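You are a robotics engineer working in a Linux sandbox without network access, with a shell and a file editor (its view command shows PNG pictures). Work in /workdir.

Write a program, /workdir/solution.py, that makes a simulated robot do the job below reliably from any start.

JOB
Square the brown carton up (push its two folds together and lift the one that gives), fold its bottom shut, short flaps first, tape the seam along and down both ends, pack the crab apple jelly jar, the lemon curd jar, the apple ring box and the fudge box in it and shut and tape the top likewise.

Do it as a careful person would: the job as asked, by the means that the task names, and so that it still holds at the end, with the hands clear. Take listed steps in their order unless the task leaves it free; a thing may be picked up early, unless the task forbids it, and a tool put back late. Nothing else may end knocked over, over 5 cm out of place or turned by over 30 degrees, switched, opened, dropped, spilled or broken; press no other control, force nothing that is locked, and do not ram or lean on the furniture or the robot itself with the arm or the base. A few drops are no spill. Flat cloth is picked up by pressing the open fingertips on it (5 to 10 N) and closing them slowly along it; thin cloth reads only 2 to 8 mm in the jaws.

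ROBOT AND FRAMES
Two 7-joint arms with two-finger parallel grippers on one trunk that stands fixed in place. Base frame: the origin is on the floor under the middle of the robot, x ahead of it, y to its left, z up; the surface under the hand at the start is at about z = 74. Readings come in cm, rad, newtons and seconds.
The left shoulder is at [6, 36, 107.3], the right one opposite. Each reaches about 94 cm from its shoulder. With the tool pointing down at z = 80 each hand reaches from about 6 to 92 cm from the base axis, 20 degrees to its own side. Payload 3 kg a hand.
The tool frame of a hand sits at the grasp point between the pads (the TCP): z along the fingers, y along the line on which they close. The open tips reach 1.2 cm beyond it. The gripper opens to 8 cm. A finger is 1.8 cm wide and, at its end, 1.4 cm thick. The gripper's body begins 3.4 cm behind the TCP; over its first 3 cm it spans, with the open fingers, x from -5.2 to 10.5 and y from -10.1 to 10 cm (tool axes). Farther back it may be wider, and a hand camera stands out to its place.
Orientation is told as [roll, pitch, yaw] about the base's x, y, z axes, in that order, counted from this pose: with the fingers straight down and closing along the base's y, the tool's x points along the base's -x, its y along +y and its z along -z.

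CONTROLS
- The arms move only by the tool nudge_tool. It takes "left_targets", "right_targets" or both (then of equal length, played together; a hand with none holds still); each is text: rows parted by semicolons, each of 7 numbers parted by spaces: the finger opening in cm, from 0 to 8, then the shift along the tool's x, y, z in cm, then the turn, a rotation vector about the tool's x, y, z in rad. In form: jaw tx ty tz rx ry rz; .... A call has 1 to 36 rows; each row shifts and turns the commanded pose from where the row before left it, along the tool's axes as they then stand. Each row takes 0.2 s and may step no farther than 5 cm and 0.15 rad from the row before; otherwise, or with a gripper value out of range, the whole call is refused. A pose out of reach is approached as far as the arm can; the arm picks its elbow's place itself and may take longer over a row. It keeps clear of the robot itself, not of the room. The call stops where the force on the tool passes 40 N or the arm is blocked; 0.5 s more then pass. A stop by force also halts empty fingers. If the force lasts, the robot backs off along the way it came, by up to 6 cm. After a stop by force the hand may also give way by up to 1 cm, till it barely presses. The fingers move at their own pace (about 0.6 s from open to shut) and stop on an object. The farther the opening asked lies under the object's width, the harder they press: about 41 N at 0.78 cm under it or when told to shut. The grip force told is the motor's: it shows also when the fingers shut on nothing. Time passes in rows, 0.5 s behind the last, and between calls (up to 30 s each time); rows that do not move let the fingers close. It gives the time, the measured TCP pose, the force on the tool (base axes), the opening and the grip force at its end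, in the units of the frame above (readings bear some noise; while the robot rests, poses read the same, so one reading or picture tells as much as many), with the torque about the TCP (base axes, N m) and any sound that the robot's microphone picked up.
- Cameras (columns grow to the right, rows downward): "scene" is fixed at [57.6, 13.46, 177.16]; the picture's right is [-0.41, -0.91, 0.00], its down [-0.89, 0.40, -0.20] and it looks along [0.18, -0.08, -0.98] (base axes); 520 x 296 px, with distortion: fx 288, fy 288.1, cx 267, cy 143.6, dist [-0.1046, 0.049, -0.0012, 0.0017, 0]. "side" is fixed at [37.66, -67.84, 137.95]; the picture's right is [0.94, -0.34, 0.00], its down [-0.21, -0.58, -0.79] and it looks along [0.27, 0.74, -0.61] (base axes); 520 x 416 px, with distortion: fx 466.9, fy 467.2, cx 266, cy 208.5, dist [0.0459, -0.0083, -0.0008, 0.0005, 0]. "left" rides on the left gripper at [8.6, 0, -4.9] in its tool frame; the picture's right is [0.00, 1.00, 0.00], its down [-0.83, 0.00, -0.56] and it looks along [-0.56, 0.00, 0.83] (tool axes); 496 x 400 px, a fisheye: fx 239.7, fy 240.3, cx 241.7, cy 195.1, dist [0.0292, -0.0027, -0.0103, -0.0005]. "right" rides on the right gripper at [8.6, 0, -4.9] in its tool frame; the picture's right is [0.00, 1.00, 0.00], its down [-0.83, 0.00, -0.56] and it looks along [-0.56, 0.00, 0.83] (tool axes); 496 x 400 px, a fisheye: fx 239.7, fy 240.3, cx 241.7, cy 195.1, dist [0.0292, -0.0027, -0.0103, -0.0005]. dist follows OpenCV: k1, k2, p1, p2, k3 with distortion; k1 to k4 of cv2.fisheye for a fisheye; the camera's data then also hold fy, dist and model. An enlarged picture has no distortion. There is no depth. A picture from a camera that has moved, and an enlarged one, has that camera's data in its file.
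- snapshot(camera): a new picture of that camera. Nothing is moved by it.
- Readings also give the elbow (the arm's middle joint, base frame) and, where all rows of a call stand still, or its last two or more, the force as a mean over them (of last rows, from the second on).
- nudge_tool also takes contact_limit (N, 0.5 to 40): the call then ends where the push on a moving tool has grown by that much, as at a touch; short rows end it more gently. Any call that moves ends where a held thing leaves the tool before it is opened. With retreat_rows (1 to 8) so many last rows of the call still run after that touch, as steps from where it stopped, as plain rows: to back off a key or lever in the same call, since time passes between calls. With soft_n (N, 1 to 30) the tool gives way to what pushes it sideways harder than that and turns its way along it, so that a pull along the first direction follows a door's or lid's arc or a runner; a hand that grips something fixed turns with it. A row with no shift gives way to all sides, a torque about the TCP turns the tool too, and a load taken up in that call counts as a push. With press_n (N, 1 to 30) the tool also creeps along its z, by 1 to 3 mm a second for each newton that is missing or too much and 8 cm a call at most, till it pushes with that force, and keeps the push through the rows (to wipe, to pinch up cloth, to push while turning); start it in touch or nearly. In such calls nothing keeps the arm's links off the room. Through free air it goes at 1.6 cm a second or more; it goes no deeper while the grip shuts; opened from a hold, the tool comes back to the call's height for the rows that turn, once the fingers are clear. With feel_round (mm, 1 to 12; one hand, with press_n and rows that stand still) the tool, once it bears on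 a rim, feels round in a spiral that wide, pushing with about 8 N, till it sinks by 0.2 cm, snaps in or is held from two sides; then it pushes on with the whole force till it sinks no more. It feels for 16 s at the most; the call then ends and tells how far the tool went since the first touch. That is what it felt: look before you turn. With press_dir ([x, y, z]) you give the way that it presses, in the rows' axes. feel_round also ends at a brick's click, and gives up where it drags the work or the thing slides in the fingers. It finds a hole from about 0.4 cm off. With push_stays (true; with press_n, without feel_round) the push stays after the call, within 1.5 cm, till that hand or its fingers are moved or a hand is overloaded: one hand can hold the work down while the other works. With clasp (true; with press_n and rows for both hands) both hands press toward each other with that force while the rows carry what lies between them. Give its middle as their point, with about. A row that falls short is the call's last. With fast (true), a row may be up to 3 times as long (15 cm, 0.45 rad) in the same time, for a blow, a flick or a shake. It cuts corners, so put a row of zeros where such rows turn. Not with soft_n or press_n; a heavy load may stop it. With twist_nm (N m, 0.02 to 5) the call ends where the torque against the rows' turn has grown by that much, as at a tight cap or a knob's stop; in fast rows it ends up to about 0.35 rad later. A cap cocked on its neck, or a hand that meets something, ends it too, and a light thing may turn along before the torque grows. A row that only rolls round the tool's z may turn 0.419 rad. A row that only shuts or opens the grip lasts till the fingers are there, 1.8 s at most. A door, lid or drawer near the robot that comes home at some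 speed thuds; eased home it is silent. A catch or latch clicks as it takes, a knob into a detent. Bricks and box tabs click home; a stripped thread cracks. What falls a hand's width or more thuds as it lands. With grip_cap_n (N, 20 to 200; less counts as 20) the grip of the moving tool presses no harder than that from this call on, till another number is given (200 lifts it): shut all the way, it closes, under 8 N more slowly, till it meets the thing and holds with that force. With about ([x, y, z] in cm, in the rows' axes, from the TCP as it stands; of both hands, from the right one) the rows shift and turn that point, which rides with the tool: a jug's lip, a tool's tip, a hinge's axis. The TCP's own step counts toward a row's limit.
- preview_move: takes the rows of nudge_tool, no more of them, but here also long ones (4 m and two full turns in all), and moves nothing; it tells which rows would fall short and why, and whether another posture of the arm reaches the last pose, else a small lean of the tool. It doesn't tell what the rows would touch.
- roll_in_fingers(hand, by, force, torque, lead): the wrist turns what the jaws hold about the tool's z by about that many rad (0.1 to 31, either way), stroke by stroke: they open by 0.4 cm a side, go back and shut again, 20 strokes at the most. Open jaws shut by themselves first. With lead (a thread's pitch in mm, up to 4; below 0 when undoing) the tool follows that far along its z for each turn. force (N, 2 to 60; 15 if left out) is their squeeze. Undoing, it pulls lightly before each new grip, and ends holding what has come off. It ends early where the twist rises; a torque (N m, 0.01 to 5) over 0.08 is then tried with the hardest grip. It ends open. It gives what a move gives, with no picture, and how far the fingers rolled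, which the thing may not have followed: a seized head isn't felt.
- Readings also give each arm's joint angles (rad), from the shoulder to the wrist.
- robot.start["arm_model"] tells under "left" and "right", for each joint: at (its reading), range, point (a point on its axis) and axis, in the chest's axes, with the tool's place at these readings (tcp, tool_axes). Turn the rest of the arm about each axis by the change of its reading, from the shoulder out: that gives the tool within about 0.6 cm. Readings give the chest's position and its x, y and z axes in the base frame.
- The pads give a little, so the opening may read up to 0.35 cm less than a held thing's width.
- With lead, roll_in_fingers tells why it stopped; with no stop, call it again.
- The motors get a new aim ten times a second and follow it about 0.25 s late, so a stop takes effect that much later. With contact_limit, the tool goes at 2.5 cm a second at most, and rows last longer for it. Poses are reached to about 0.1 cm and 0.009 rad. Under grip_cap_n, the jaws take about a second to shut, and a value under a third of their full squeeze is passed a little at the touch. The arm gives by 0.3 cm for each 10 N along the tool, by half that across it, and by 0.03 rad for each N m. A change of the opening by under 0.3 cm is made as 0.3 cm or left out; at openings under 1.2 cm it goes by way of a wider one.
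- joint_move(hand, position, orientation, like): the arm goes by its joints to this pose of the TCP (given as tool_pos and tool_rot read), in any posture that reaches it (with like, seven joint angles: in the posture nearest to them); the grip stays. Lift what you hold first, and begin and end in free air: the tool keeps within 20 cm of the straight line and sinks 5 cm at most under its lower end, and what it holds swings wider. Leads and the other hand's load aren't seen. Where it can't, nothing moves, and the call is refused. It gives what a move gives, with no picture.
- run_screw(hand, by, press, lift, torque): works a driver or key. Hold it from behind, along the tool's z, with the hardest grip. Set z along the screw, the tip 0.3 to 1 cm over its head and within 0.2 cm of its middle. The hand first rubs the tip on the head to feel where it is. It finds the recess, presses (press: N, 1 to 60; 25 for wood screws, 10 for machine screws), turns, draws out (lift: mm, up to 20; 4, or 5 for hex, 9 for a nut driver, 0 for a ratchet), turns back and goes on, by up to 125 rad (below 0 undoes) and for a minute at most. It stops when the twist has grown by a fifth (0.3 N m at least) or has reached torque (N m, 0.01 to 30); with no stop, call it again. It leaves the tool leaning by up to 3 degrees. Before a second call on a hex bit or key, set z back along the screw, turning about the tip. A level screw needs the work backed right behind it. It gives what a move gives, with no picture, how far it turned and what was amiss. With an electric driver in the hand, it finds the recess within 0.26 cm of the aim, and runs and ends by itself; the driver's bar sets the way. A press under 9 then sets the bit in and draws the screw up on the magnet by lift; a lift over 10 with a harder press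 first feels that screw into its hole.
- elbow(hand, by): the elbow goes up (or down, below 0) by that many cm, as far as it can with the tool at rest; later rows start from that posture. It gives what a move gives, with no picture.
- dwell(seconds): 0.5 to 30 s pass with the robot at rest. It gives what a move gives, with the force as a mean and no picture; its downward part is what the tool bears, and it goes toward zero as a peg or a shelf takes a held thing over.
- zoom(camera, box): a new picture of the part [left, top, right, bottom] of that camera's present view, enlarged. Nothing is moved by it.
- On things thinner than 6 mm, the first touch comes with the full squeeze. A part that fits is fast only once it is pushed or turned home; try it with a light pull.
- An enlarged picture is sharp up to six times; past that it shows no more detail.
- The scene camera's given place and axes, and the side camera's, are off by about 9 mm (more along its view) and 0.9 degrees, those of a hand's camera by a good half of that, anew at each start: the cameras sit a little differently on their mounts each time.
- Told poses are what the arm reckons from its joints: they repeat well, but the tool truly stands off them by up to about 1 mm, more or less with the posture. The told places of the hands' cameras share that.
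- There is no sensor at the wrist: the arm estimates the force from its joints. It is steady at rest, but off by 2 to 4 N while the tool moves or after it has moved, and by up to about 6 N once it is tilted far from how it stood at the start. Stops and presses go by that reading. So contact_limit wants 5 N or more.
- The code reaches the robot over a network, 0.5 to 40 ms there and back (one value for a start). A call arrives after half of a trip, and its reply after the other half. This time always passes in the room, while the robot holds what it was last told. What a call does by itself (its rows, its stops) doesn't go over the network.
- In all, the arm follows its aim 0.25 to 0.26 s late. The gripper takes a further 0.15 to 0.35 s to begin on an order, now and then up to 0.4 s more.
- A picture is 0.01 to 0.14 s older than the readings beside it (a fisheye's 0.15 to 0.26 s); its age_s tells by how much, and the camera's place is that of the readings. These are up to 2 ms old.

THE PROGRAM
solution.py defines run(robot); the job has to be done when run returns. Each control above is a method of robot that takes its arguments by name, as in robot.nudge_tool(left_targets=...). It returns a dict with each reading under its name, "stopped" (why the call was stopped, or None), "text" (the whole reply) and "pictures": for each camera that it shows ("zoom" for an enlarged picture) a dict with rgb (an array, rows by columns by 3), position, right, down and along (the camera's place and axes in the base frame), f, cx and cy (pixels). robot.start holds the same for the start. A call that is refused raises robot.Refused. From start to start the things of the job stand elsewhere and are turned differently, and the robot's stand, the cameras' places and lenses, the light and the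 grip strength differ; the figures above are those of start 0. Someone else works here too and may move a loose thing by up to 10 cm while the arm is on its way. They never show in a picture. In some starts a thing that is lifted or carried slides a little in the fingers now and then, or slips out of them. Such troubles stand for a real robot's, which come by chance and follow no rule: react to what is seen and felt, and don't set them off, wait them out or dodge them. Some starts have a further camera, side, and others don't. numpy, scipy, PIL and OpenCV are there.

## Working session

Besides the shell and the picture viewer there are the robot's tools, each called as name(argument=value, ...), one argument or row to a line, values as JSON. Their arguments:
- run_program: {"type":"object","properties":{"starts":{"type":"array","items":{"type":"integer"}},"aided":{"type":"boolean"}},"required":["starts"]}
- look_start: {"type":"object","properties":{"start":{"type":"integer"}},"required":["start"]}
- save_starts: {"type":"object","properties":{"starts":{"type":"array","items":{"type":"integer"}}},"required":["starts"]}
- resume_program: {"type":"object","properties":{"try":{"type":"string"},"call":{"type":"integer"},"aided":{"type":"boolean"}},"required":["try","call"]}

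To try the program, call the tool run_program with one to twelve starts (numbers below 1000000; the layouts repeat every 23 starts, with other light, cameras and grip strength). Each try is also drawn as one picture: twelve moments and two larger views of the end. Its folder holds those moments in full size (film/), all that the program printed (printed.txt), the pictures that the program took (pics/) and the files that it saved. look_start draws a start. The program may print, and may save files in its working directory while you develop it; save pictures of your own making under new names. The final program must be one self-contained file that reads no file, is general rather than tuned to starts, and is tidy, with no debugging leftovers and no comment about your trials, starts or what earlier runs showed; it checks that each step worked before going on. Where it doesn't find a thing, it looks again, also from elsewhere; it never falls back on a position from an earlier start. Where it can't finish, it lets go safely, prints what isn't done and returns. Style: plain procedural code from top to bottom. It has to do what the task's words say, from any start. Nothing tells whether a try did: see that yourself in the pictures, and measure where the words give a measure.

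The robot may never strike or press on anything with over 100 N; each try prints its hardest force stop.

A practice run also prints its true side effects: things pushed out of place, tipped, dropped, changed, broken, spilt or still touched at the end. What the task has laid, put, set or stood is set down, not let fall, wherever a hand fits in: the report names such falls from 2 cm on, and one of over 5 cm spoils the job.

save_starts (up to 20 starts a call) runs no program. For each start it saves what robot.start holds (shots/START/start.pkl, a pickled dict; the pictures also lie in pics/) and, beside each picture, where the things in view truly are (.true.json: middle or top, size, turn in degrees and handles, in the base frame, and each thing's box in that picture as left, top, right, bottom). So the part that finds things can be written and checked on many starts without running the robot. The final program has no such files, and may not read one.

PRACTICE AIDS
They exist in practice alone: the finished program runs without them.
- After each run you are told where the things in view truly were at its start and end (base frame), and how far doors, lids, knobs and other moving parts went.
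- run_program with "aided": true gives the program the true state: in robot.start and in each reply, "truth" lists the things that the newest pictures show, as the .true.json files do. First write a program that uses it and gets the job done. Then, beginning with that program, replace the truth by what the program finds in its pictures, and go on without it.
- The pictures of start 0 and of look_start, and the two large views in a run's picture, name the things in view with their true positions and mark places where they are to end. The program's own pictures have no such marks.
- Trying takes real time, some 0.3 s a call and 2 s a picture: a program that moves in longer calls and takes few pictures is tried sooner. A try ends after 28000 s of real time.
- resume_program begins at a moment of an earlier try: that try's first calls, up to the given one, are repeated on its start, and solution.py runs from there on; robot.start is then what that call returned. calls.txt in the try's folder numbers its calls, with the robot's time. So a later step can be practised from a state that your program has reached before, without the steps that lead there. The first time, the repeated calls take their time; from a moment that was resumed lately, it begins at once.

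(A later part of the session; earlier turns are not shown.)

```bash
cd /workdir; cat src/b2_find.py
```

```text
# ---------------------------------------------------------------- finding things

GRID = np.dstack([*np.mgrid[40:101, -80:81], np.full((61, 161), TABLE)])      # the table's plane, cm by cm


def view_pose(eye, target):
    sight = np.asarray(target, float) - eye
    r = frame(sight, np.cross(UP, sight)) @ rot([0, 1, 0], CAMERA_TILT - SIGHT)
    return eye - r @ CAMERA_AT, r


def look(*hands):
    wait(0.5)
    for hand in HANDS:
        if np.linalg.norm(pose(hand)[0] - S['cmd'][hand][0]) > 0.15 and S['jaw'][hand] > 0:
            S['cmd'][hand] = pose(hand)
    return [make_view(h, S['robot'].snapshot(camera=h)['pictures'][h]) for h in hands or HANDS]


def look_round(higher):
    """Views of the whole table, from three places for each hand."""
    views = []
    for eye, target in (((52, 32, 40), (72, 30, 0)), ((66, 28, 32), (71, -2, 0)), ((82, 27, 30), (69, 0, 0))):
        eye, target = np.add(eye, [-higher, higher / 2, TABLE + higher]), np.add(target, [0, higher, TABLE])
        travel({h: within_reach(h, *view_pose(eye * [1, SIDE[h], 1], target * [1, SIDE[h], 1])) for h in HANDS}, 28, jaw=8)
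        views += look()
    return views


def look_at(hand, place, height):
    """Views of a place on the table from three sides."""
    views, target = [], at(place, 0, 0, 0)
    for turn in (-55, 0, 55):
        eye = target + height * (UP - 0.55 * heading(bearing(target - shoulder(hand)) + turn))
        travel({hand: within_reach(hand, *view_pose(eye, target))}, height, jaw=8)
        views += look(hand)
    return views


def coloured(view, colour):
    red, blue = view['red'], view['blue']
    return (view['light'] > 14) & {
        'table': lambda: (red > -0.12) & (red < 0.07 + 0.3 * blue) & (abs(blue) < 0.24),
        'brown': lambda: (red > 0.2) & (red < 0.7) & (blue < -0.02) & (red > 0.15 - 0.3 * blue),
        'orange': lambda: (red > 0.55) & (red < 1.05) & (blue < -0.6) & (red > 0.3 - 0.25 * blue),
        'red': lambda: (red > 0.33) & (red * view['light'] > 32) & (blue > 0.37 - 0.62 * red) & (blue < 0.2 + 0.2 * red),
        'yellow': lambda: (red > 0.07) & (red < 0.17 - 0.25 * blue) & (blue < -0.3),
        'green': lambda: (red < -0.05) & (red < 0.03 + 0.3 * blue) & (blue < -0.13 - 0.5 * view['shade']),
        'purple': lambda: (red > 0.29) & (blue > 0.43) & (blue > 0.7 * red),
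    }[colour]()


def over_table(view, height=0, margin=0):
    x, y = on_plane(view, height)
    near, right, left = S['table']
    return (x > near - margin) & (x < near + 42 + margin) & (y > right - margin) & (y < left + margin)


def on_grid(views, masks, height):
    """For each point of the grid, the share of the views seeing it in which it lies in the mask. Near views count most."""
    hits, seen = 0, 0
    for view, mask in zip(views, masks):
        pixels, weight = project(view, GRID + height * UP), np.linalg.norm(GRID - view['eye'], axis=2) ** -3
        hits = hits + weight * sample(cv2.blur(np.float32(mask), (3, 3)), pixels)
        seen = seen + weight * sample(view['light'] > 3, pixels)
    return hits / np.maximum(seen, 1e-7)


def densest(views, masks, height, radius, count=1):
    """The spots on the table, at a height over it, round which the masks lie densest."""
    density = cv2.GaussianBlur(on_grid(views, masks, height), (0, 0), radius / 2)
    peaks = (density == cv2.dilate(density, np.ones((7, 7)))) & (density >= 0.3 * density.max())
    return GRID[peaks][np.argsort(-density[peaks])[:count], :2]


def find_table(views):
    """The table's near edge and its ends, and how far each point of the grid is from anything but bare table."""
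    bare = np.uint8(on_grid(views, [coloured(v, 'table') for v in views], 0) > 0.45)
    _, labels, stats, _ = cv2.connectedComponentsWithStats(cv2.morphologyEx(bare, cv2.MORPH_OPEN, np.ones((3, 3))))
    top = np.isin(labels, [k for k, area in enumerate(stats[:, 4]) if k and area > 400])
    if not top.any():
        raise Failed('the table is not to be seen')
    x, y = np.where(top, GRID[..., 0], 999), np.where(top, GRID[..., 1], np.nan)[22:45]
    S['table'] = (np.percentile(x.min(axis=0)[top.any(axis=0)], 35),
                  np.nanpercentile(np.nanmin(y, axis=1), 20), np.nanpercentile(np.nanmax(y, axis=1), 80))
    S['room'] = cv2.distanceTransform(np.pad(np.uint8(top), 1), cv2.DIST_L2, 5)[1:-1, 1:-1]


def best_cover(views, scores, model, starts, steps):
    return max((cover(views, scores, model, q, steps) for q in starts), key=lambda result: result[1])[0]


def grown(mask, pixels):
    return cv2.dilate(np.uint8(mask), np.ones((2 * pixels + 1,) * 2)) > 0


def share(masks, areas):
    return sum((mask & area).sum() for mask, area in zip(masks, areas)) / max(sum(area.sum() for area in areas), 400)


def share_of(views, masks, solids):
    return share(masks, [silhouette(view, solids) for view in views])


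def find_gun(views):
    """The gun is known by its red parts: the handle and the hub of the roll."""
    def red_parts(q):
        return lying_gun([*(q[:2] - (rot(UP, q[2]) @ ROLL_AT)[:2]), q[2]])[:2]

    red = [coloured(v, 'red') & over_table(v, 4) for v in views]
    starts = [[*hub, yaw] for hub in densest(views, red, 5, 6, 3) for yaw in range(-80, 81, 20)]
    place = best_cover(views, [np.where(mask, 1.0, -0.5) for mask in red], red_parts, starts, [1, 1, 5])
    place[:2] -= (rot(UP, place[2]) @ ROLL_AT)[:2]
    place, _ = fit_edges(views, lying_gun, place, [0.5, 0.5, 2])
    return place if min(share_of(views, red, [part]) for part in lying_gun(place)[:2]) > 0.45 else None


def find_fallen_gun(views):
    """Search among all places and attitudes for the red handle with the roll at its end, then for the side on which the gun lies."""
    def worth(many):
        origins, axes = gun_frame(many)
        return sum(sample(image, project(view, origins[:, None] + points @ axes)).mean(axis=1)
                   for points, images in ((handle, reds), (roll, scores)) for view, image in zip(views, images))

    handle = np.array([[x, y, z] for x in (-5.5, -2, 1.5, 5) for y, z in ((0.6, 1), (-0.6, -1))])
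    roll = np.array([ROLL_AT + 4.7 * heading(angle) + z * UP for angle in range(0, 360, 90) for z in (-2, 2)])
    red = [coloured(v, 'red') for v in views]
    reds = [cv2.GaussianBlur(np.float32(mask), (0, 0), 2) for mask in red]
    scores = [np.where(mask | coloured(v, 'orange'), 1.0, -1.0 * coloured(v, 'table')) for v, mask in zip(views, red)]
    heights, steps, chance = np.arange(2, 26, 1.5), np.array([1, 1, 5, 1, 5, 15]), np.random.default_rng(0)
    redness = np.array([on_grid(views, red, height) for height in heights])
    level, *cell = np.unravel_index(chance.choice(np.argsort(-redness, axis=None)[:600], 30000), redness.shape)
    many = chance.uniform([0, 0, -180, 0, -25, 0], [0, 0, 180, 0, 60, 360], (30000, 6))
    many[:, :2], many[:, 3] = GRID[tuple(cell)][:, :2], heights[level]
    for spread in (1.2, 0.8, 0.6, 0.4, 0.3, 0.2, 0):
        many = many[np.argsort(-worth(many))[:200]].repeat(30, axis=0) + chance.normal(0, spread * steps, (6000, 6))
    fits = []
    for side in (0, 90, 180, 270):
        q, covered = cover(views, scores, fallen_gun, [*many[0, :5], side], [*steps[:5], 0])
        q, found = fit_edges(views, fallen_gun, q, [0.5, 0.5, 2.5, 0.5, 2.5, 4])
        found -= share_of(views, [score < 0 for score in scores], fallen_gun(q))
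        print('   side', np.round(q, 1).tolist(), round(found, 2), round(share_of(views, red, fallen_gun(q)[:1]), 2), covered)  # DEV
        if found > 0.32 and share_of(views, red, fallen_gun(q)[:1]) > 0.45:
            fits.append((found * covered, q))
    return max(fits, key=lambda fit: fit[0])[1] if fits else None


def own_colour(name, view):
    """Where a view shows a good's colour, with its lettering and pattern filled in."""
    return binary_fill_holes(cv2.morphologyEx(np.uint8(coloured(view, GOODS[name]['colour'])), cv2.MORPH_CLOSE, np.ones((5, 5))))


def sizes(name):
    """A good's length, width and height as it stands; one that may have fallen can lie on any of its sides."""
    length, width, height = size = GOODS[name]['size']
    if name not in S['fallen']:
        return [S['size'][name]]
    return {size, (max(length, height), min(length, height), width), (max(width, height), min(width, height), length)}


def find_good(name, views):
    """A good is a patch of its colour and shape that ends at its outline."""
    def model(q):
        return good_model(q, size)

    own = telling = [own_colour(name, v) for v in views]
    if GOODS[name]['colour'] == 'red':
        gun = find_gun(views)
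        gun = lying_gun(S['at'][GUN] if gun is None else gun)
        telling = [mask & ~grown(silhouette(v, gun), 4) for v, mask in zip(views, own)]
    bare = [(coloured(v, 'table') | ~grown(~coloured(v, 'brown'), 3)) & ~mask for v, mask in zip(views, own)]
    scores = [np.where(mask, 1.0, np.where(other, -1.0, 0.1)) for mask, other in zip(telling, bare)]
    masks = [mask & over_table(v, 3, 3) for v, mask in zip(views, telling)]
    middles = [(middle, lift) for lift in ((0, 1, 5) if name in S['fallen'] else (0,))
               for middle in densest(views, masks, lift + S['size'][name][2] * 0.6, 4, 2 if lift else 4)]
    found, best = None, 0
    for (middle, lift), size in itertools.product(middles, sizes(name)):
        turn, roll = 0 if size[0] == size[1] else 12, 0 if size[1] == size[2] else 12
        count = 6 if lift else 3
        starts = [[*middle, yaw, lift, 0, 0][:count] for yaw in range(0, 180, 45 if turn else 180)]
        place = best_cover(views, scores, model, starts, [1, 1, turn, 1, roll, 12][:count])
        place, _ = fit_edges(views, model, place, [0.3, 0.3, 4, 0.3, roll / 3 + 0.01, 4][:count], sigmas=(3, 2, 2, 1.4))
        inside = [silhouette(v, model(place)) for v in views]
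        around = [silhouette(v, good_model(place, np.add(size, [5, 5, 1]))) & ~grown(area, 2) for v, area in zip(views, inside)]
        worth = sum(score[area].sum() for score, area in zip(scores, inside)) * (0.93 if lift else 1)
        S.setdefault('shares', []).append(np.round([*place[:2], share(telling, inside), share(bare, inside), share(telling, around), worth, _, *size], 2).tolist())  # DEV
        if worth > best and share(telling, inside) > 0.22 + share(telling, around) and share(bare, inside) < 0.18:
            found, best, S['size'][name] = place, worth, size
    return found


def locate(name, views):
    """Find the gun or a good in the views, or else by looking round the table."""
    for higher in tries('the %s is not to be found' % name, 4):
        if higher:
            views = look_round(3 * higher)
        if higher > 1 and name in S['at']:
            S['fallen'].add(name)
        place = find_good(name, views) if name != GUN else find_fallen_gun(views) if name in S['fallen'] else find_gun(views)
        if place is not None:
            S['at'][name] = place
            return place


def is_packed(name, views, q):
    length, width, height = S['size'][name]
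    inside = block(*footing(q), (-LONG / 2, LONG / 2), (-SHORT / 2, SHORT / 2), (height, height + 0.5))
    print('packed', name, share_of(views, [own_colour(name, v) for v in views], [inside]) * LONG * SHORT / length / width)  # DEV
    return share_of(views, [own_colour(name, v) for v in views], [inside]) * LONG * SHORT > 0.22 * length * width


def carton_scores(views):
    scores = []
    for view in views:
        card = coloured(view, 'brown') | coloured(view, 'orange')
        scores.append(np.where(card, over_table(view), np.where(coloured(view, 'table'), -1.0, -0.3)))
    return scores


def calibrate(views):
    """Find the flat carton and, from how it looks from all sides, how each camera sits on its hand."""
    def model(q):
        return lying_carton([*q[:3], FLAT])

    def mount(view, q):
        return q[3:9] if view['hand'] == 'left' else q[9:]

    middle = densest(views, [coloured(v, 'brown') & over_table(v) for v in views], 1, 16)[0]
    place = best_cover(views, carton_scores(views), model, [[*middle, yaw] for yaw in (60, 90, 120)], [2, 2, 6])
    q, found = fit_edges(views, model, [*place, *np.zeros(12)], [1, 1, 2] + [0.4] * 12,
                         (7, 6, 5, 4, 3, 3, 2, 2, 1.4, 1.4, 1, 1), mount)
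    MOUNT.update(left=q[3:9], right=q[9:])
    return np.array([*q[:3], FLAT]), found + agreement(views, model(q)) - 1


def flap_angle(views, scores, q, hinge, k):
    """Try one flap at all angles and give that at which its rim lies on edges and its face on card."""
    angles = np.arange(-96, 91, 3)
    others = [solid for n, solid in enumerate(upright_carton(q, hinge)) if n != 3 * k + 1]
    flaps = np.array([upright_carton([*q[:4 + k], angle, *q[5 + k:]], hinge)[3 * k + 1] for angle in angles])
    root, tip = (flaps[:, :, :2] + flaps[:, :, :1:-1]).transpose(1, 2, 0, 3) / 2
    way = np.linspace(0.15, 0.9, 10)[:, None, None]
    rim, ahead = (np.concatenate([a + (b - a) * t for a, b in ((root[0], tip[0]), (root[1], tip[1]), tip)]).reshape(-1, 3)
                  for t in (way, way + 0.01))
    worth = np.zeros(len(angles))
    for view, score in zip(views, scores):
        pixels = project(view, rim)
        sure = edge_offsets(view, pixels, square_to(project(view, ahead) - pixels), 1.6)[1]
        worth += (visible(view, rim, others) * (sure - 0.4)).reshape(-1, len(angles)).sum(axis=0)
        left = np.where(silhouette(view, others, 2), 0, score[::2, ::2])
        worth += [left[silhouette(view, [flap], 2)].sum() / 100 for flap in flaps]
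    return angles[(worth - 2.0 * (abs(angles - q[4 + k]) > 12)).argmax()]


def agreement(views, solids):
    """How well a model of the carton fits: the share of it that shows card, less the card on the table that it leaves out."""
    inside = [silhouette(view, solids) for view in views]
    halo = [grown(area, 20) & ~area for area in inside]
    scores = carton_scores(views)
    wrong = sum((area & (score == -1)).sum() + (ring & (score == 1)).sum() for area, ring, score in zip(inside, halo, scores))
    return 1 - wrong / max(sum(area.sum() for area in inside), 1)


def find_carton(views, guess, hinge):
    """Fit the carton from a guess on. Gives its numbers and how well they fit."""
    def model(q):
        return upright_carton(q, hinge) if hinge else lying_carton(q)

    scores = carton_scores(views)
    steps, doubt = ([2, 2, 6, 0, 0, 0, 0, 0], [0.5, 0.5, 2, 2, 5, 5, 5, 5]) if hinge else ([2, 2, 6, 10], [0.5, 0.5, 2, 3])
    q = guess
    for _ in range(3):
        q, found = fit_edges(views, model, cover(views, scores, model, q, steps)[0], doubt)
        scanned = q.copy()
        for k in (1, 3, 0, 2) if hinge else ():
            hidden = k in (0, 2) and min(scanned[[5, 7, 4 + k]]) > 75
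            if not hidden:
                scanned[4 + k] = flap_angle(views, scores, scanned, hinge, k)
        if abs(scanned - q).max() < 8:
            break
        q = scanned
    return q, found + agreement(views, model(q)) - 1


def is_taped(views, q, hinge):
    """Whether, along the seam and down each end, both halves of the tape's track differ from the card beside it."""
    def contrast(view, a, z, run):
        points = np.array([[at(q, a, b + db, hinge + z) + d * run for db in (-0.3, 0, 0.3) for d in (-0.5, 0, 0.5)]
                           for b in (-1.1, -3.9, 1.1, 3.9)])
        level = np.log(sample(view['rgb'], project(view, points)).mean(axis=1) + 20)
        return np.linalg.norm(level[::2] - level[1::2], axis=1).min()

    seam = [max(contrast(view, a, CARD, heading(q[2])) for view in views) for a in range(-9, 10)]
    ends = [np.median([contrast(view, side * (LONG / 2 + CARD), -z, UP) for z in (2.0, 2.6, 3.2)])
            for side, view in zip((1, -1), views)]
    print('tape', np.round(min(seam), 2), np.round(ends, 2))  # DEV
    return min(seam) > 0.2 and min(ends) > 0.09
```

```bash
cd /workdir; sed -n 1,420p src/c_steps.py
```

```text
# ---------------------------------------------------------------- looking at the carton

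def top_of(q, hinge):
    return hinge + FLAP * cos(min(np.abs(q[4:]))) if hinge else 1 + SHORT * sin(q[3])


def eyes(place, top):
    """Both cameras on a carton, so that between them they see both ends and both sides."""
    target, height = at(place, 0, 0, top / 2), 26 + 0.6 * top
    return {h: within_reach(h, *view_pose(at(place, 0, 0, height) + away, target))
            for h, away in (('left', 28 * heading(np.interp(place[2], [45, 80], [72, 88]))), ('right', 26 * heading(-126)))}


def see(*guesses):
    """Look at the carton. Each guess is its numbers and how it stands; the one that fits best is given, fitted."""
    for higher in tries('the carton is not to be made out'):
        if higher:
            views = look_round(3 * higher)
            middle = densest(views, [coloured(v, 'brown') & over_table(v, 6) for v in views], 6, 16)[0]
            fits = [(*find_carton(views, [*middle, q[2] + turn, *q[3:]], hinge), hinge)
                    for q, hinge in guesses for turn in (0, -45, 45)]
            q, _, hinge = max(fits, key=lambda fit: fit[1])
            guesses = [(q, hinge), *guesses]
        top = max(top_of(*guess) for guess in guesses)
        travel(eyes(guesses[0][0], top), top + 7)
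        S['views'] = look()
        q, merit, hinge = max(((*find_carton(S['views'], *guess), guess[1]) for guess in guesses), key=lambda fit: fit[1])
        if merit > 0.33:
            S['carton'] = q
            return q, hinge


def see_again(hinge, *guesses):
    return see(*[(guess, hinge) for guess in guesses])[0]


def with_flaps(q, shorts=None, longs=None):
    q = np.array([*q, 0, 0, 0, 0, 0][:8], float)
    if shorts is not None:
        q[[4, 6]] = shorts
    if longs is not None:
        q[[5, 7]] = longs
    return q


def near(place, goal, distance, turn):
    return math.dist(place[:2], goal[:2]) < distance and abs(place[2] - goal[2]) < turn


def station(name):
    """Where the carton is worked on: within reach of both arms and well on the table."""
    return np.array([np.clip(S['table'][0] + 9.5, 67.5, 69), *{'flat': (-19, 90), 'roll': (-11, 90), 'work': (-1, 40)}[name]])


# ---------------------------------------------------------------- the goods

def survey():
    """Find the table and all that is on it. Gives the flat carton."""
    for higher in tries('the flat carton is not to be found'):
        views = look_round(3 * higher)
        find_table(views)
        flat, merit = calibrate(views)
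        if merit > 0.3:
            find_table(views)
            for name in (GUN, *GOODS):
                locate(name, views)
            return flat


def leaning(yaw, lean):
    return rot(heading(yaw - 90), lean) @ down(yaw)


def room_for(name, p, r, across):
    """How far the fingers round a good, and the hand's low parts, stay from the gun and the other goods; 3 cm is plenty."""
    solids = lying_gun(S['at'][GUN]) + [good_model(S['at'][other], S['size'][other])[0] for other in GOODS if other != name]
    outlines = [(cv2.convexHull(np.float32(solid.reshape(-1, 3)[:, :2])), solid[..., 2].max()) for solid in solids]
    points = p + np.vstack([UNDERSIDE, [[0, across / 2 + 2, TIP], [0, -across / 2 - 2, TIP]]]) @ r.T
    return min([3.0] + [-cv2.pointPolygonTest(outline, (x, y), True) for outline, top in outlines for x, y, z in points if z < top + 1.3])


def best_grip(name, depth):
    """The hand's pose on a good's top edge, the width between its fingers, and its hold: how far back, how high and at what lean.

    A good that is far off is taken by its near end with a leaning hand.
    The fingers may stand askew to it, since it turns as they shut."""
    hand, where, (length, width, height) = GOODS[name]['hand'], S['at'][name], S['size'][name]
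    out = bearing(at(where, 0, 0, 0) - shoulder(hand))
    turn, (middle, tilt) = wrap(where[2] - out, 180), good_frame(where, height)
    if length == width:
        ways = [(out + turn, 0, width, 0, abs(turn + 15 * SIDE[hand]) / 100) for turn in range(-90, 91, 10)]
    else:
        ways = [(out + turn, -np.sign(turn) * skew, width, length / 2 - 1.4, skew / 20) for skew in (0, 10, 20, 30)]
        ways.append((out + wrap(turn + 90, 180), 0, length, width / 2 - 1.4, 3 + 1 / (8 - length)))
    grips = []
    for (yaw, skew, across, back, risk), lean in itertools.product(ways, range(0, 43, 6)):
        hold = back * min(lean / 18, 1), height - (1.8 if length > width == height else depth), lean
        p, r = middle + tilt @ ((hold[1] - height / 2) * UP - hold[0] * heading(yaw)), tilt @ leaning(yaw + skew, lean)
        if (p + UNDERSIDE @ r.T)[:, 2].min() > TABLE + 1.6:
            merit = room_for(name, p, r, across) - risk - lean / 30 - 6 * max(0.0, stretch(hand, p, r) - 1)
            grips.append((merit, p, r, across, hold))
    if not grips:
        raise Failed('the hand has no room at the %s' % name)
    return max(grips, key=lambda grip: grip[0])[1:]


def pick(name, depth):
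    """Look at a good from close by and take it."""
    hand = GOODS[name]['hand']
    for _ in tries('the %s is not where it was seen' % name, 6):
        if name in S['fallen']:
            if math.dist(S['at'][name][:2], locate(name, look_at(hand, S['at'][name], 30))[:2]) < 12:
                S['fallen'].remove(name)
            continue
        p, r, across, hold = best_grip(name, depth)
        travel({hand: (p + 8 * UP, r)}, 21, jaw=8 if hold[2] else min(8.0, across + 2.5))
        if len(S['at'][name]) > 3:
            break
        locate(name, look(hand))
        p, r, across, hold = best_grip(name, depth)
        if math.dist(p + 8 * UP, pose(hand)[0]) < 2.5 and name not in S['fallen']:
            break
    go(hand, (p + 4 * good_frame(S['at'][name], 0)[1] @ UP, r), jaw=8 if hold[2] else min(8.0, across + 2.5))
    S['fallen'].add(name)
    approach({hand: [(p, r)]})
    go(hand, jaw=0, grip_cap_n=20)
    log('shut on %s %s lean %.0f yaw %.0f' % (name, across, hold[2], bearing(r[:, 1]) - 90))
    if abs(gap(hand) - across) > 0.8:
        go(hand, jaw=8)
        raise Failed('the %s is not between the fingers' % name)
    S['put_back'][hand] = p, r
    go(hand, (p + 3 * UP, r), step=1.5)
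    log('picked ' + name)
    return hold


def carry(name, spot, yaws, height, floor=0.0, lowest=0.0):
    """Set a good down on a spot, with the hand at one of the yaws.

    It comes over at a height, and the TCP goes no lower than lowest."""
    def above(z):
        return at([*spot, yaw], -back, 0, z), leaning(yaw, lean)

    hand = GOODS[name]['hand']
    back, grip, lean = pick(name, np.clip(floor + S['size'][name][2] - lowest, 0, 0.7))
    grip, across = grip + floor, gap(hand)
    yaw = max(yaws, key=lambda y: room_for(name, at([*spot, y], -back, 0, grip), leaning(y, lean), across) - abs(y) / 100)
    end = max(grip + 0.1, lowest)
    travel({hand: above(grip + height)}, grip + height, step=3)
    approach({hand: [above(end + 2.5)]}, step=1.5)
    go(hand, above(end), step=0.5, contact_limit=14)
    log('put %s %s %s' % (name, S['now']['stopped'], np.round(pose(hand)[0] - above(grip)[0], 2)))
    if not holds(hand) or pose(hand)[0][2] > TABLE + end + 1.8:
        raise Failed('the %s did not come down where it should' % name)
    go(hand, jaw=min(8.0, across + 1.1))
    go(hand, above(end + 4), above(grip + height + 2), step=2)
    S['at'][name] = np.array([*spot, yaw])
    S['fallen'].remove(name)


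def put_back(hand, height=26):
    """Set what a hand holds down where it was taken from."""
    if holds(hand):
        p, r = S['put_back'][hand]
        travel({hand: (p + 7 * UP, r)}, height)
        go(hand, (p + 2.5 * UP, r), step=1.5)
        go(hand, (p, r), step=0.5, contact_limit=10)
        go(hand, jaw=min(8.0, gap(hand) + 3.5))
        go(hand, (p + 14 * UP, r))


def zone(place, half_length, half_width, shift=0.0):
    return [at(place, shift + a * half_length, b * half_width, 0)[:2] for a in (1, -1) for b in (1, -1)]


def park(name, others, *zones):
    """See that a good stands within easy reach, and clear of the work, the gun, the other goods and the zones."""
    hand, free = GOODS[name]['hand'], np.ones(GRID.shape[:2], np.uint8)
    zones += zone(station('roll'), 33, 12), zone(S['at'][GUN], 6, 10.5, 2), *(zone(S['at'][other], 6.5, 6.5) for other in others)
    for corners in zones:
        cv2.fillConvexPoly(free, cv2.convexHull(np.int32(np.rint(corners - GRID[0, 0, :2])[:, ::-1])), 0)
    room = np.minimum(cv2.distanceTransform(free, cv2.DIST_L2, 5) - 4.5,
                      EASY_REACH - 1 - np.linalg.norm((GRID - shoulder(hand))[..., :2], axis=2))
    way = np.linalg.norm(GRID[..., :2] - S['at'][name][:2], axis=2)
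    if room.flat[way.argmin()] < 0:
        merit = np.minimum(np.minimum(room, S['room'] - 6), 1.5) - way / 100 - 9 * (GRID[..., 1] * SIDE[hand] < 0)
        spot = GRID.reshape(-1, 3)[merit.argmax(), :2]
        print('park', name, np.array(spot), merit.max().round(1))  # DEV
        for _ in tries('the %s cannot be moved out of the way' % name, 5):
            if attempt(carry, name, spot, range(-60, 61, 20), 8):
                return
            put_back(hand)


def clear_table(flat):
    """Move those goods aside that stand where the carton or the hands will be."""
    names = sorted(GOODS, key=lambda name: S['at'][name][0])
    for n, name in enumerate(names):
        park(name, names[:n], zone(flat, 19, 13) + zone(station('flat'), 19, 13))


def pack(name, q):
    """The hand is longer than the carton leaves room for, so it goes down only until its body is at the end wall's top."""
    hand = GOODS[name]['hand']
    for _ in tries('the %s does not get into the carton' % name, 5):
        rest()
        if math.dist(S['at'][name][:2], shoulder(hand)[:2]) > EASY_REACH + 1.5:
            park(name, [other for other in GOODS if other != name])
        spot, yaw = at(q, *GOODS[name]['spot'], 0), q[2] - 90 * SIDE[hand]
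        if not attempt(carry, name, spot[:2], [yaw], 15, 2 * CARD, ON_BASE - STEP - BODY):
            put_back(hand)
        travel({hand: (spot + 25 * UP, down(yaw))}, 25)
        views = look(hand)
        q = see_again(ON_BASE, q)
        if is_packed(name, views, q):
            return q


# ---------------------------------------------------------------- squaring and moving the carton

def drag(place, goal, hinge):
    """Slide the shut or flat carton to another place with the fingertips of both hands on its top; on a full one they press harder."""
    def hands(side, q):
        lean = 20 if side < 0 and hinge else 0
        r = rot(heading(q[2] + 90), -lean) @ down(q[2] + 90 + side * 90)
        return at(q[:3], side * half, 0, top + FINGER * sin(lean) + q[3]) - TIP * r[:, 2], r

    place = place[:3]
    top, half = {LYING: (0.95, 14), ON_FLAPS: (hinge + 0.45, 9), ON_BASE: (hinge + 0.05, 9)}[hinge]
    travel({h: hands(SIDE[h], [*place, 9.0]) for h in HANDS}, top + 12, jaw=7)
    approach({h: [hands(SIDE[h], [*place, 2.0])] for h in HANDS})
    both(hands, [[*place, 0.3], [*place, -0.25]], step=0.6)
    log('pressing')
    both(hands, [[*(place + (goal - place) * t), -0.25] for t in np.linspace(0, 1, 9)], step=1.2, turn=0.06)
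    both(hands, [[*goal, 1.0], [*goal, 6.0]], step=2)


def carry_by_flap(place, goal, hinge):
    """Slide the open carton to another place by one of its upright long flaps."""
    def hold(q, z):
        return at(q, 0, -SHORT / 2 - CARD / 2, hinge + FLAP + z), down(q[2])

    place = place[:3]
    rest()
    travel({'right': hold(place, 3)}, hinge + FLAP + 5, jaw=4)
    approach({'right': [hold(place, -1.5)]})
    go('right', jaw=0, grip_cap_n=20)
    go('right', *[hold(place + (goal - place) * t, -1.3) for t in np.linspace(0, 1, 7)], step=1.0, turn=0.06)
    go('right', hold(goal, -1.5))
    go('right', jaw=4)
    go('right', hold(goal, 5))


def open_up(q):
    """The left fingers stop the fold that stays down; the right ones push the other fold in and carry it up and over."""
    along = heading(q[2])
    low_fold = at(q, LONG / 2 + SHORT / 2 * cos(q[3]), 0, 0)

    def stop(angle, push, lift=0.0):
        lean = np.interp(angle, [30, 65], [0, 20])
        z = 0.3 + 2 * FINGER * sin(lean)
        heights, behind = np.array([z, z + 5.5 * cos(lean) + 4.32 * sin(lean)]), np.array([0, 4.32 * cos(lean) - 5.5 * sin(lean)])
        wall = min(0, *(((heights - CARD) * cos(angle) - CARD) / sin(angle) - behind)) if angle > 45 else 0
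        r = rot(np.cross(along, UP), -lean) @ down(q[2] - 180)
        return low_fold - (wall + push) * along + (z + lift) * UP - r @ [-FINGER, 0, TIP], r

    def lift_fold(angle, push, bear=0.0, lift=0.0):
        wall = UP * sin(angle) - along * cos(angle)
        fold = low_fold + 0.37 * UP - LONG * along + SHORT * wall
        r = down(q[2])
        return fold + push * unit(low_fold + CARD * UP - fold) - bear * wall + lift * UP - r @ [-FINGER, 0, TIP], r

    def hands(side, angle):
        push = np.interp(angle, [8, 20, 34], [1.5, 0.7, 0.2])
        return stop(angle, push) if side > 0 else lift_fold(angle, push, np.interp(angle, [30, 70, 80, 92], [0, 0.2, 0.2, 0.55]))

    start = q[3]
    travel({'left': stop(start, -1.5, 1.2), 'right': lift_fold(start, -1.5, lift=1.5)}, 10 + SHORT * sin(start), jaw=6)
    follow({'left': [stop(start, -1.5), hands(1, start)], 'right': [lift_fold(start, -1.5), hands(-1, start)]}, step=0.3)
    log('preloaded')
    both(hands, [*np.arange(start + 2, 91, 2), 92], step=1.0)
    log('opened')
    go('left', shifted('left', 2 * along), step=0.5)
    go('left', shifted('left', along + 8 * UP), shifted('left', 14 * along + 20 * UP))
    go('right', *[lift_fold(angle, 0.2, 0.5) for angle in range(94, 135, 2)], step=1.0)
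    log('over')
    wait(4)
    go('right', *[lift_fold(angle, 0.2, np.interp(angle, [90, 120], [0, 0.4])) for angle in range(132, 89, -2)], step=1.0)
    go('right', shifted('right', 2 * UP), step=0.5)
    go('right', shifted('right', 5 * UP))


def square_up(q):
    q = see_again(LYING, q)
    for _ in tries('the carton does not open', 5):
        if q[3] < 20 and not near(q, station('flat'), 3, 6):
            attempt(drag, q, station('flat'), LYING)
            q = see_again(LYING, [*station('flat'), FLAT], q)
        else:
            attempt(open_up, q)
            q = see_again(LYING, [*at(q, SHORT / 2 * cos(q[3]), 0, 0)[:2], q[2], 88], q)
            if abs(q[3] - 90) < 9:
                return q


def clasp_pose(place, side, height, roll, apart):
    """Fingertips toward an end wall; the hand is rolled about the carton's length and its wrist is kept off the table."""
    along, lean = heading(place[2]), -12 * cos(roll)
    r = rot(along, roll) @ frame(-side * along, np.cross(-side * along, UP)) @ rot([0, 1, 0], lean)
    return at(place, side * (LONG / 2 + CARD + apart + FINGER * abs(sin(lean))), 0, height) - TIP * r[:, 2], r


def roll_over(place, goal, first, last, start, end):
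    """Clasp the end walls at a height, roll the hands from first to last, and set the carton down with the clasp at the end height."""
    def hands(side, q):
        return clasp_pose(q[0], side, *q[1:])

    place, free, squeeze = place[:3], 19.0, -0.7
    rest(swing=0.1)
    travel({h: hands(SIDE[h], (place, free, -90, 4)) for h in HANDS}, 30, jaw=5)
    both(hands, [(place, free, roll, 4) for roll in np.linspace(-90, first, 4)])
    approach({h: [hands(SIDE[h], (place, start + 1, first, 3)), hands(SIDE[h], (place, start, first, 1))] for h in HANDS})
    both(hands, [(place, start, first, squeeze)], step=0.4)
    log('clasped')
    if (force('left') - force('right')) @ heading(place[2]) < 12:
        raise Failed('the carton is not between the hands')
    both(hands, [(place, 16.5, first, squeeze)], step=1.5)
    both(hands, [(place + (goal - place) * t, 16.5, first + (last - first) * t, squeeze) for t in np.linspace(0, 1, 37)[1:]], turn=0.1)
    log('rolled')
    both(hands, [(goal, end + 1, last, squeeze)], step=1.5)
    both(hands, [(goal, end, last, squeeze), (goal, end, last, 0.6)], step=0.35)
    both(hands, [(goal, end + 0.5, last, 3), (goal, free, last, 4)] + [(goal, free, roll, 4) for roll in np.linspace(last, -90, 5)])


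def bring_to_work(q, hinge):
    """On its flaps the carton is set a little further round, since it turns back as its short flaps are folded."""
    goal = station('work') + [0, 0, 3 if hinge == ON_FLAPS else 0]
    for _ in tries('the carton cannot be moved to where it is worked on'):
        attempt(carry_by_flap, q, goal, hinge)
        q = see_again(hinge, [*goal, *q[3:]], q)
        if near(q, goal, 2, 7):
            return q


def stand_up(q):
    """Stand the carton on its top flaps, so that its bottom is up."""
    for _ in tries('the carton cannot be stood up'):
        attempt(roll_over, q, station('roll') + [2, 0, 0], -30, 60, 10.0, ON_FLAPS - WALL / 2)
        q, hinge = see((with_flaps(station('roll')), ON_FLAPS), (q, LYING))
        if hinge == ON_FLAPS:
            return bring_to_work(q, hinge)


def turn_over(q):
    for _ in tries('the carton cannot be turned over', 5):
        if not near(q, station('roll'), 3, 10):
            attempt(drag, q, station('roll'), ON_FLAPS)
            q = see_again(ON_FLAPS, [*station('roll'), *q[3:]], q)
        else:
            attempt(roll_over, q, station('roll'), -160, 20, 10.2, 7.3)
            q, hinge = see((with_flaps(station('roll')), ON_BASE), (q, ON_FLAPS))
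            if hinge == ON_BASE:
                return bring_to_work(q, hinge)


# ---------------------------------------------------------------- the flaps

def short_flap_pose(place, hinge, side, angle, radius, off=0.0):
    """The outside of one open finger on a short flap, so far from its hinge; the hand stays between the long flaps."""
    end = [*place[:2], place[2] + 90 - side * 90]
    r = rot(heading(end[2]), -25) @ down(end[2] + 95 + side * 5)
    a = LONG / 2 - radius * sin(angle) + (CARD + off) * cos(angle)
    z = hinge - STEP + radius * cos(angle) + (CARD + off) * sin(angle)
    return at(end, a, -2.0, z) - r @ [-FINGER, np.interp(angle, [90, 100], [5.4, 4.0]), TIP], r


def fold_shorts(q, hinge, most):
    def hands(side, angle):
        return short_flap_pose(q, hinge, side, angle, np.interp(angle, [60, 100], [6.0, 4.3]))

    start = min(q[4], q[6])
    rest()
    travel({h: short_flap_pose(q, hinge, SIDE[h], start, 6.0, 2.0) for h in HANDS}, hinge + FLAP + 5, jaw=8)
    both(hands, np.linspace(start, most, 30), step=0.7)
    wait(12)
    log('shorts down')
    both(hands, np.arange(most, 50, -8), step=1.0)
    follow({h: [shifted(h, 2 * SIDE[h] * heading(q[2]) + 3 * UP), shifted(h, 3 * SIDE[h] * heading(q[2]) + 9 * UP)] for h in HANDS})


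def long_flap_tool(place, side, lean):
    return rot(heading(place[2]), -side * lean) @ down(place[2] - side * 90)


def on_long_edge(place, hinge, side, angle, off, along):
    """The ends of the leaning fingers on a long flap's free edge, which folds it without tipping the carton."""
    r = long_flap_tool(place, side, np.interp(angle, [10, 40], [25, 35]))
    edge = at(place, along, side * (SHORT / 2 - FLAP * sin(angle) + CARD * cos(angle)), hinge + FLAP * cos(angle) + CARD * sin(angle))
    return edge + 0.2 * r[:, 0] - (TIP + off) * r[:, 2], r


def on_long_face(place, hinge, side, angle, radius, off, along, lean=35):
    r = long_flap_tool(place, side, lean)
    normal = side * heading(place[2] + 90) * cos(angle) + UP * sin(angle)
    spot = at(place, along, side * (SHORT / 2 - radius * sin(angle)), hinge + radius * cos(angle))
    return spot + (CARD + off + FINGER * abs(r[:, 0] @ normal)) * normal - TIP * r[:, 2], r


def fold_long(hand, q, hinge):
    side = SIDE[hand]
    start, along = min(q[6 - side], 40), 2.0 if side > 0 else 0.0
    travel({hand: on_long_edge(q, hinge, side, start, 2.0, along)}, hinge + FLAP + 5, jaw=4)
    go(hand, *[on_long_edge(q, hinge, side, angle, -0.1, along) for angle in np.arange(start, 43, 2)],
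       *[on_long_face(q, hinge, side, angle, np.interp(angle, [50, 90], [6.3, 4.2]), np.interp(angle, [60, 90], [0, -0.55]), along)
         for angle in range(50, 91, 4)], step=0.6)


def fold_longs(q, hinge):
    """One hand holds both short flaps down until the first long flap lies on them."""
    def hold(z):
```

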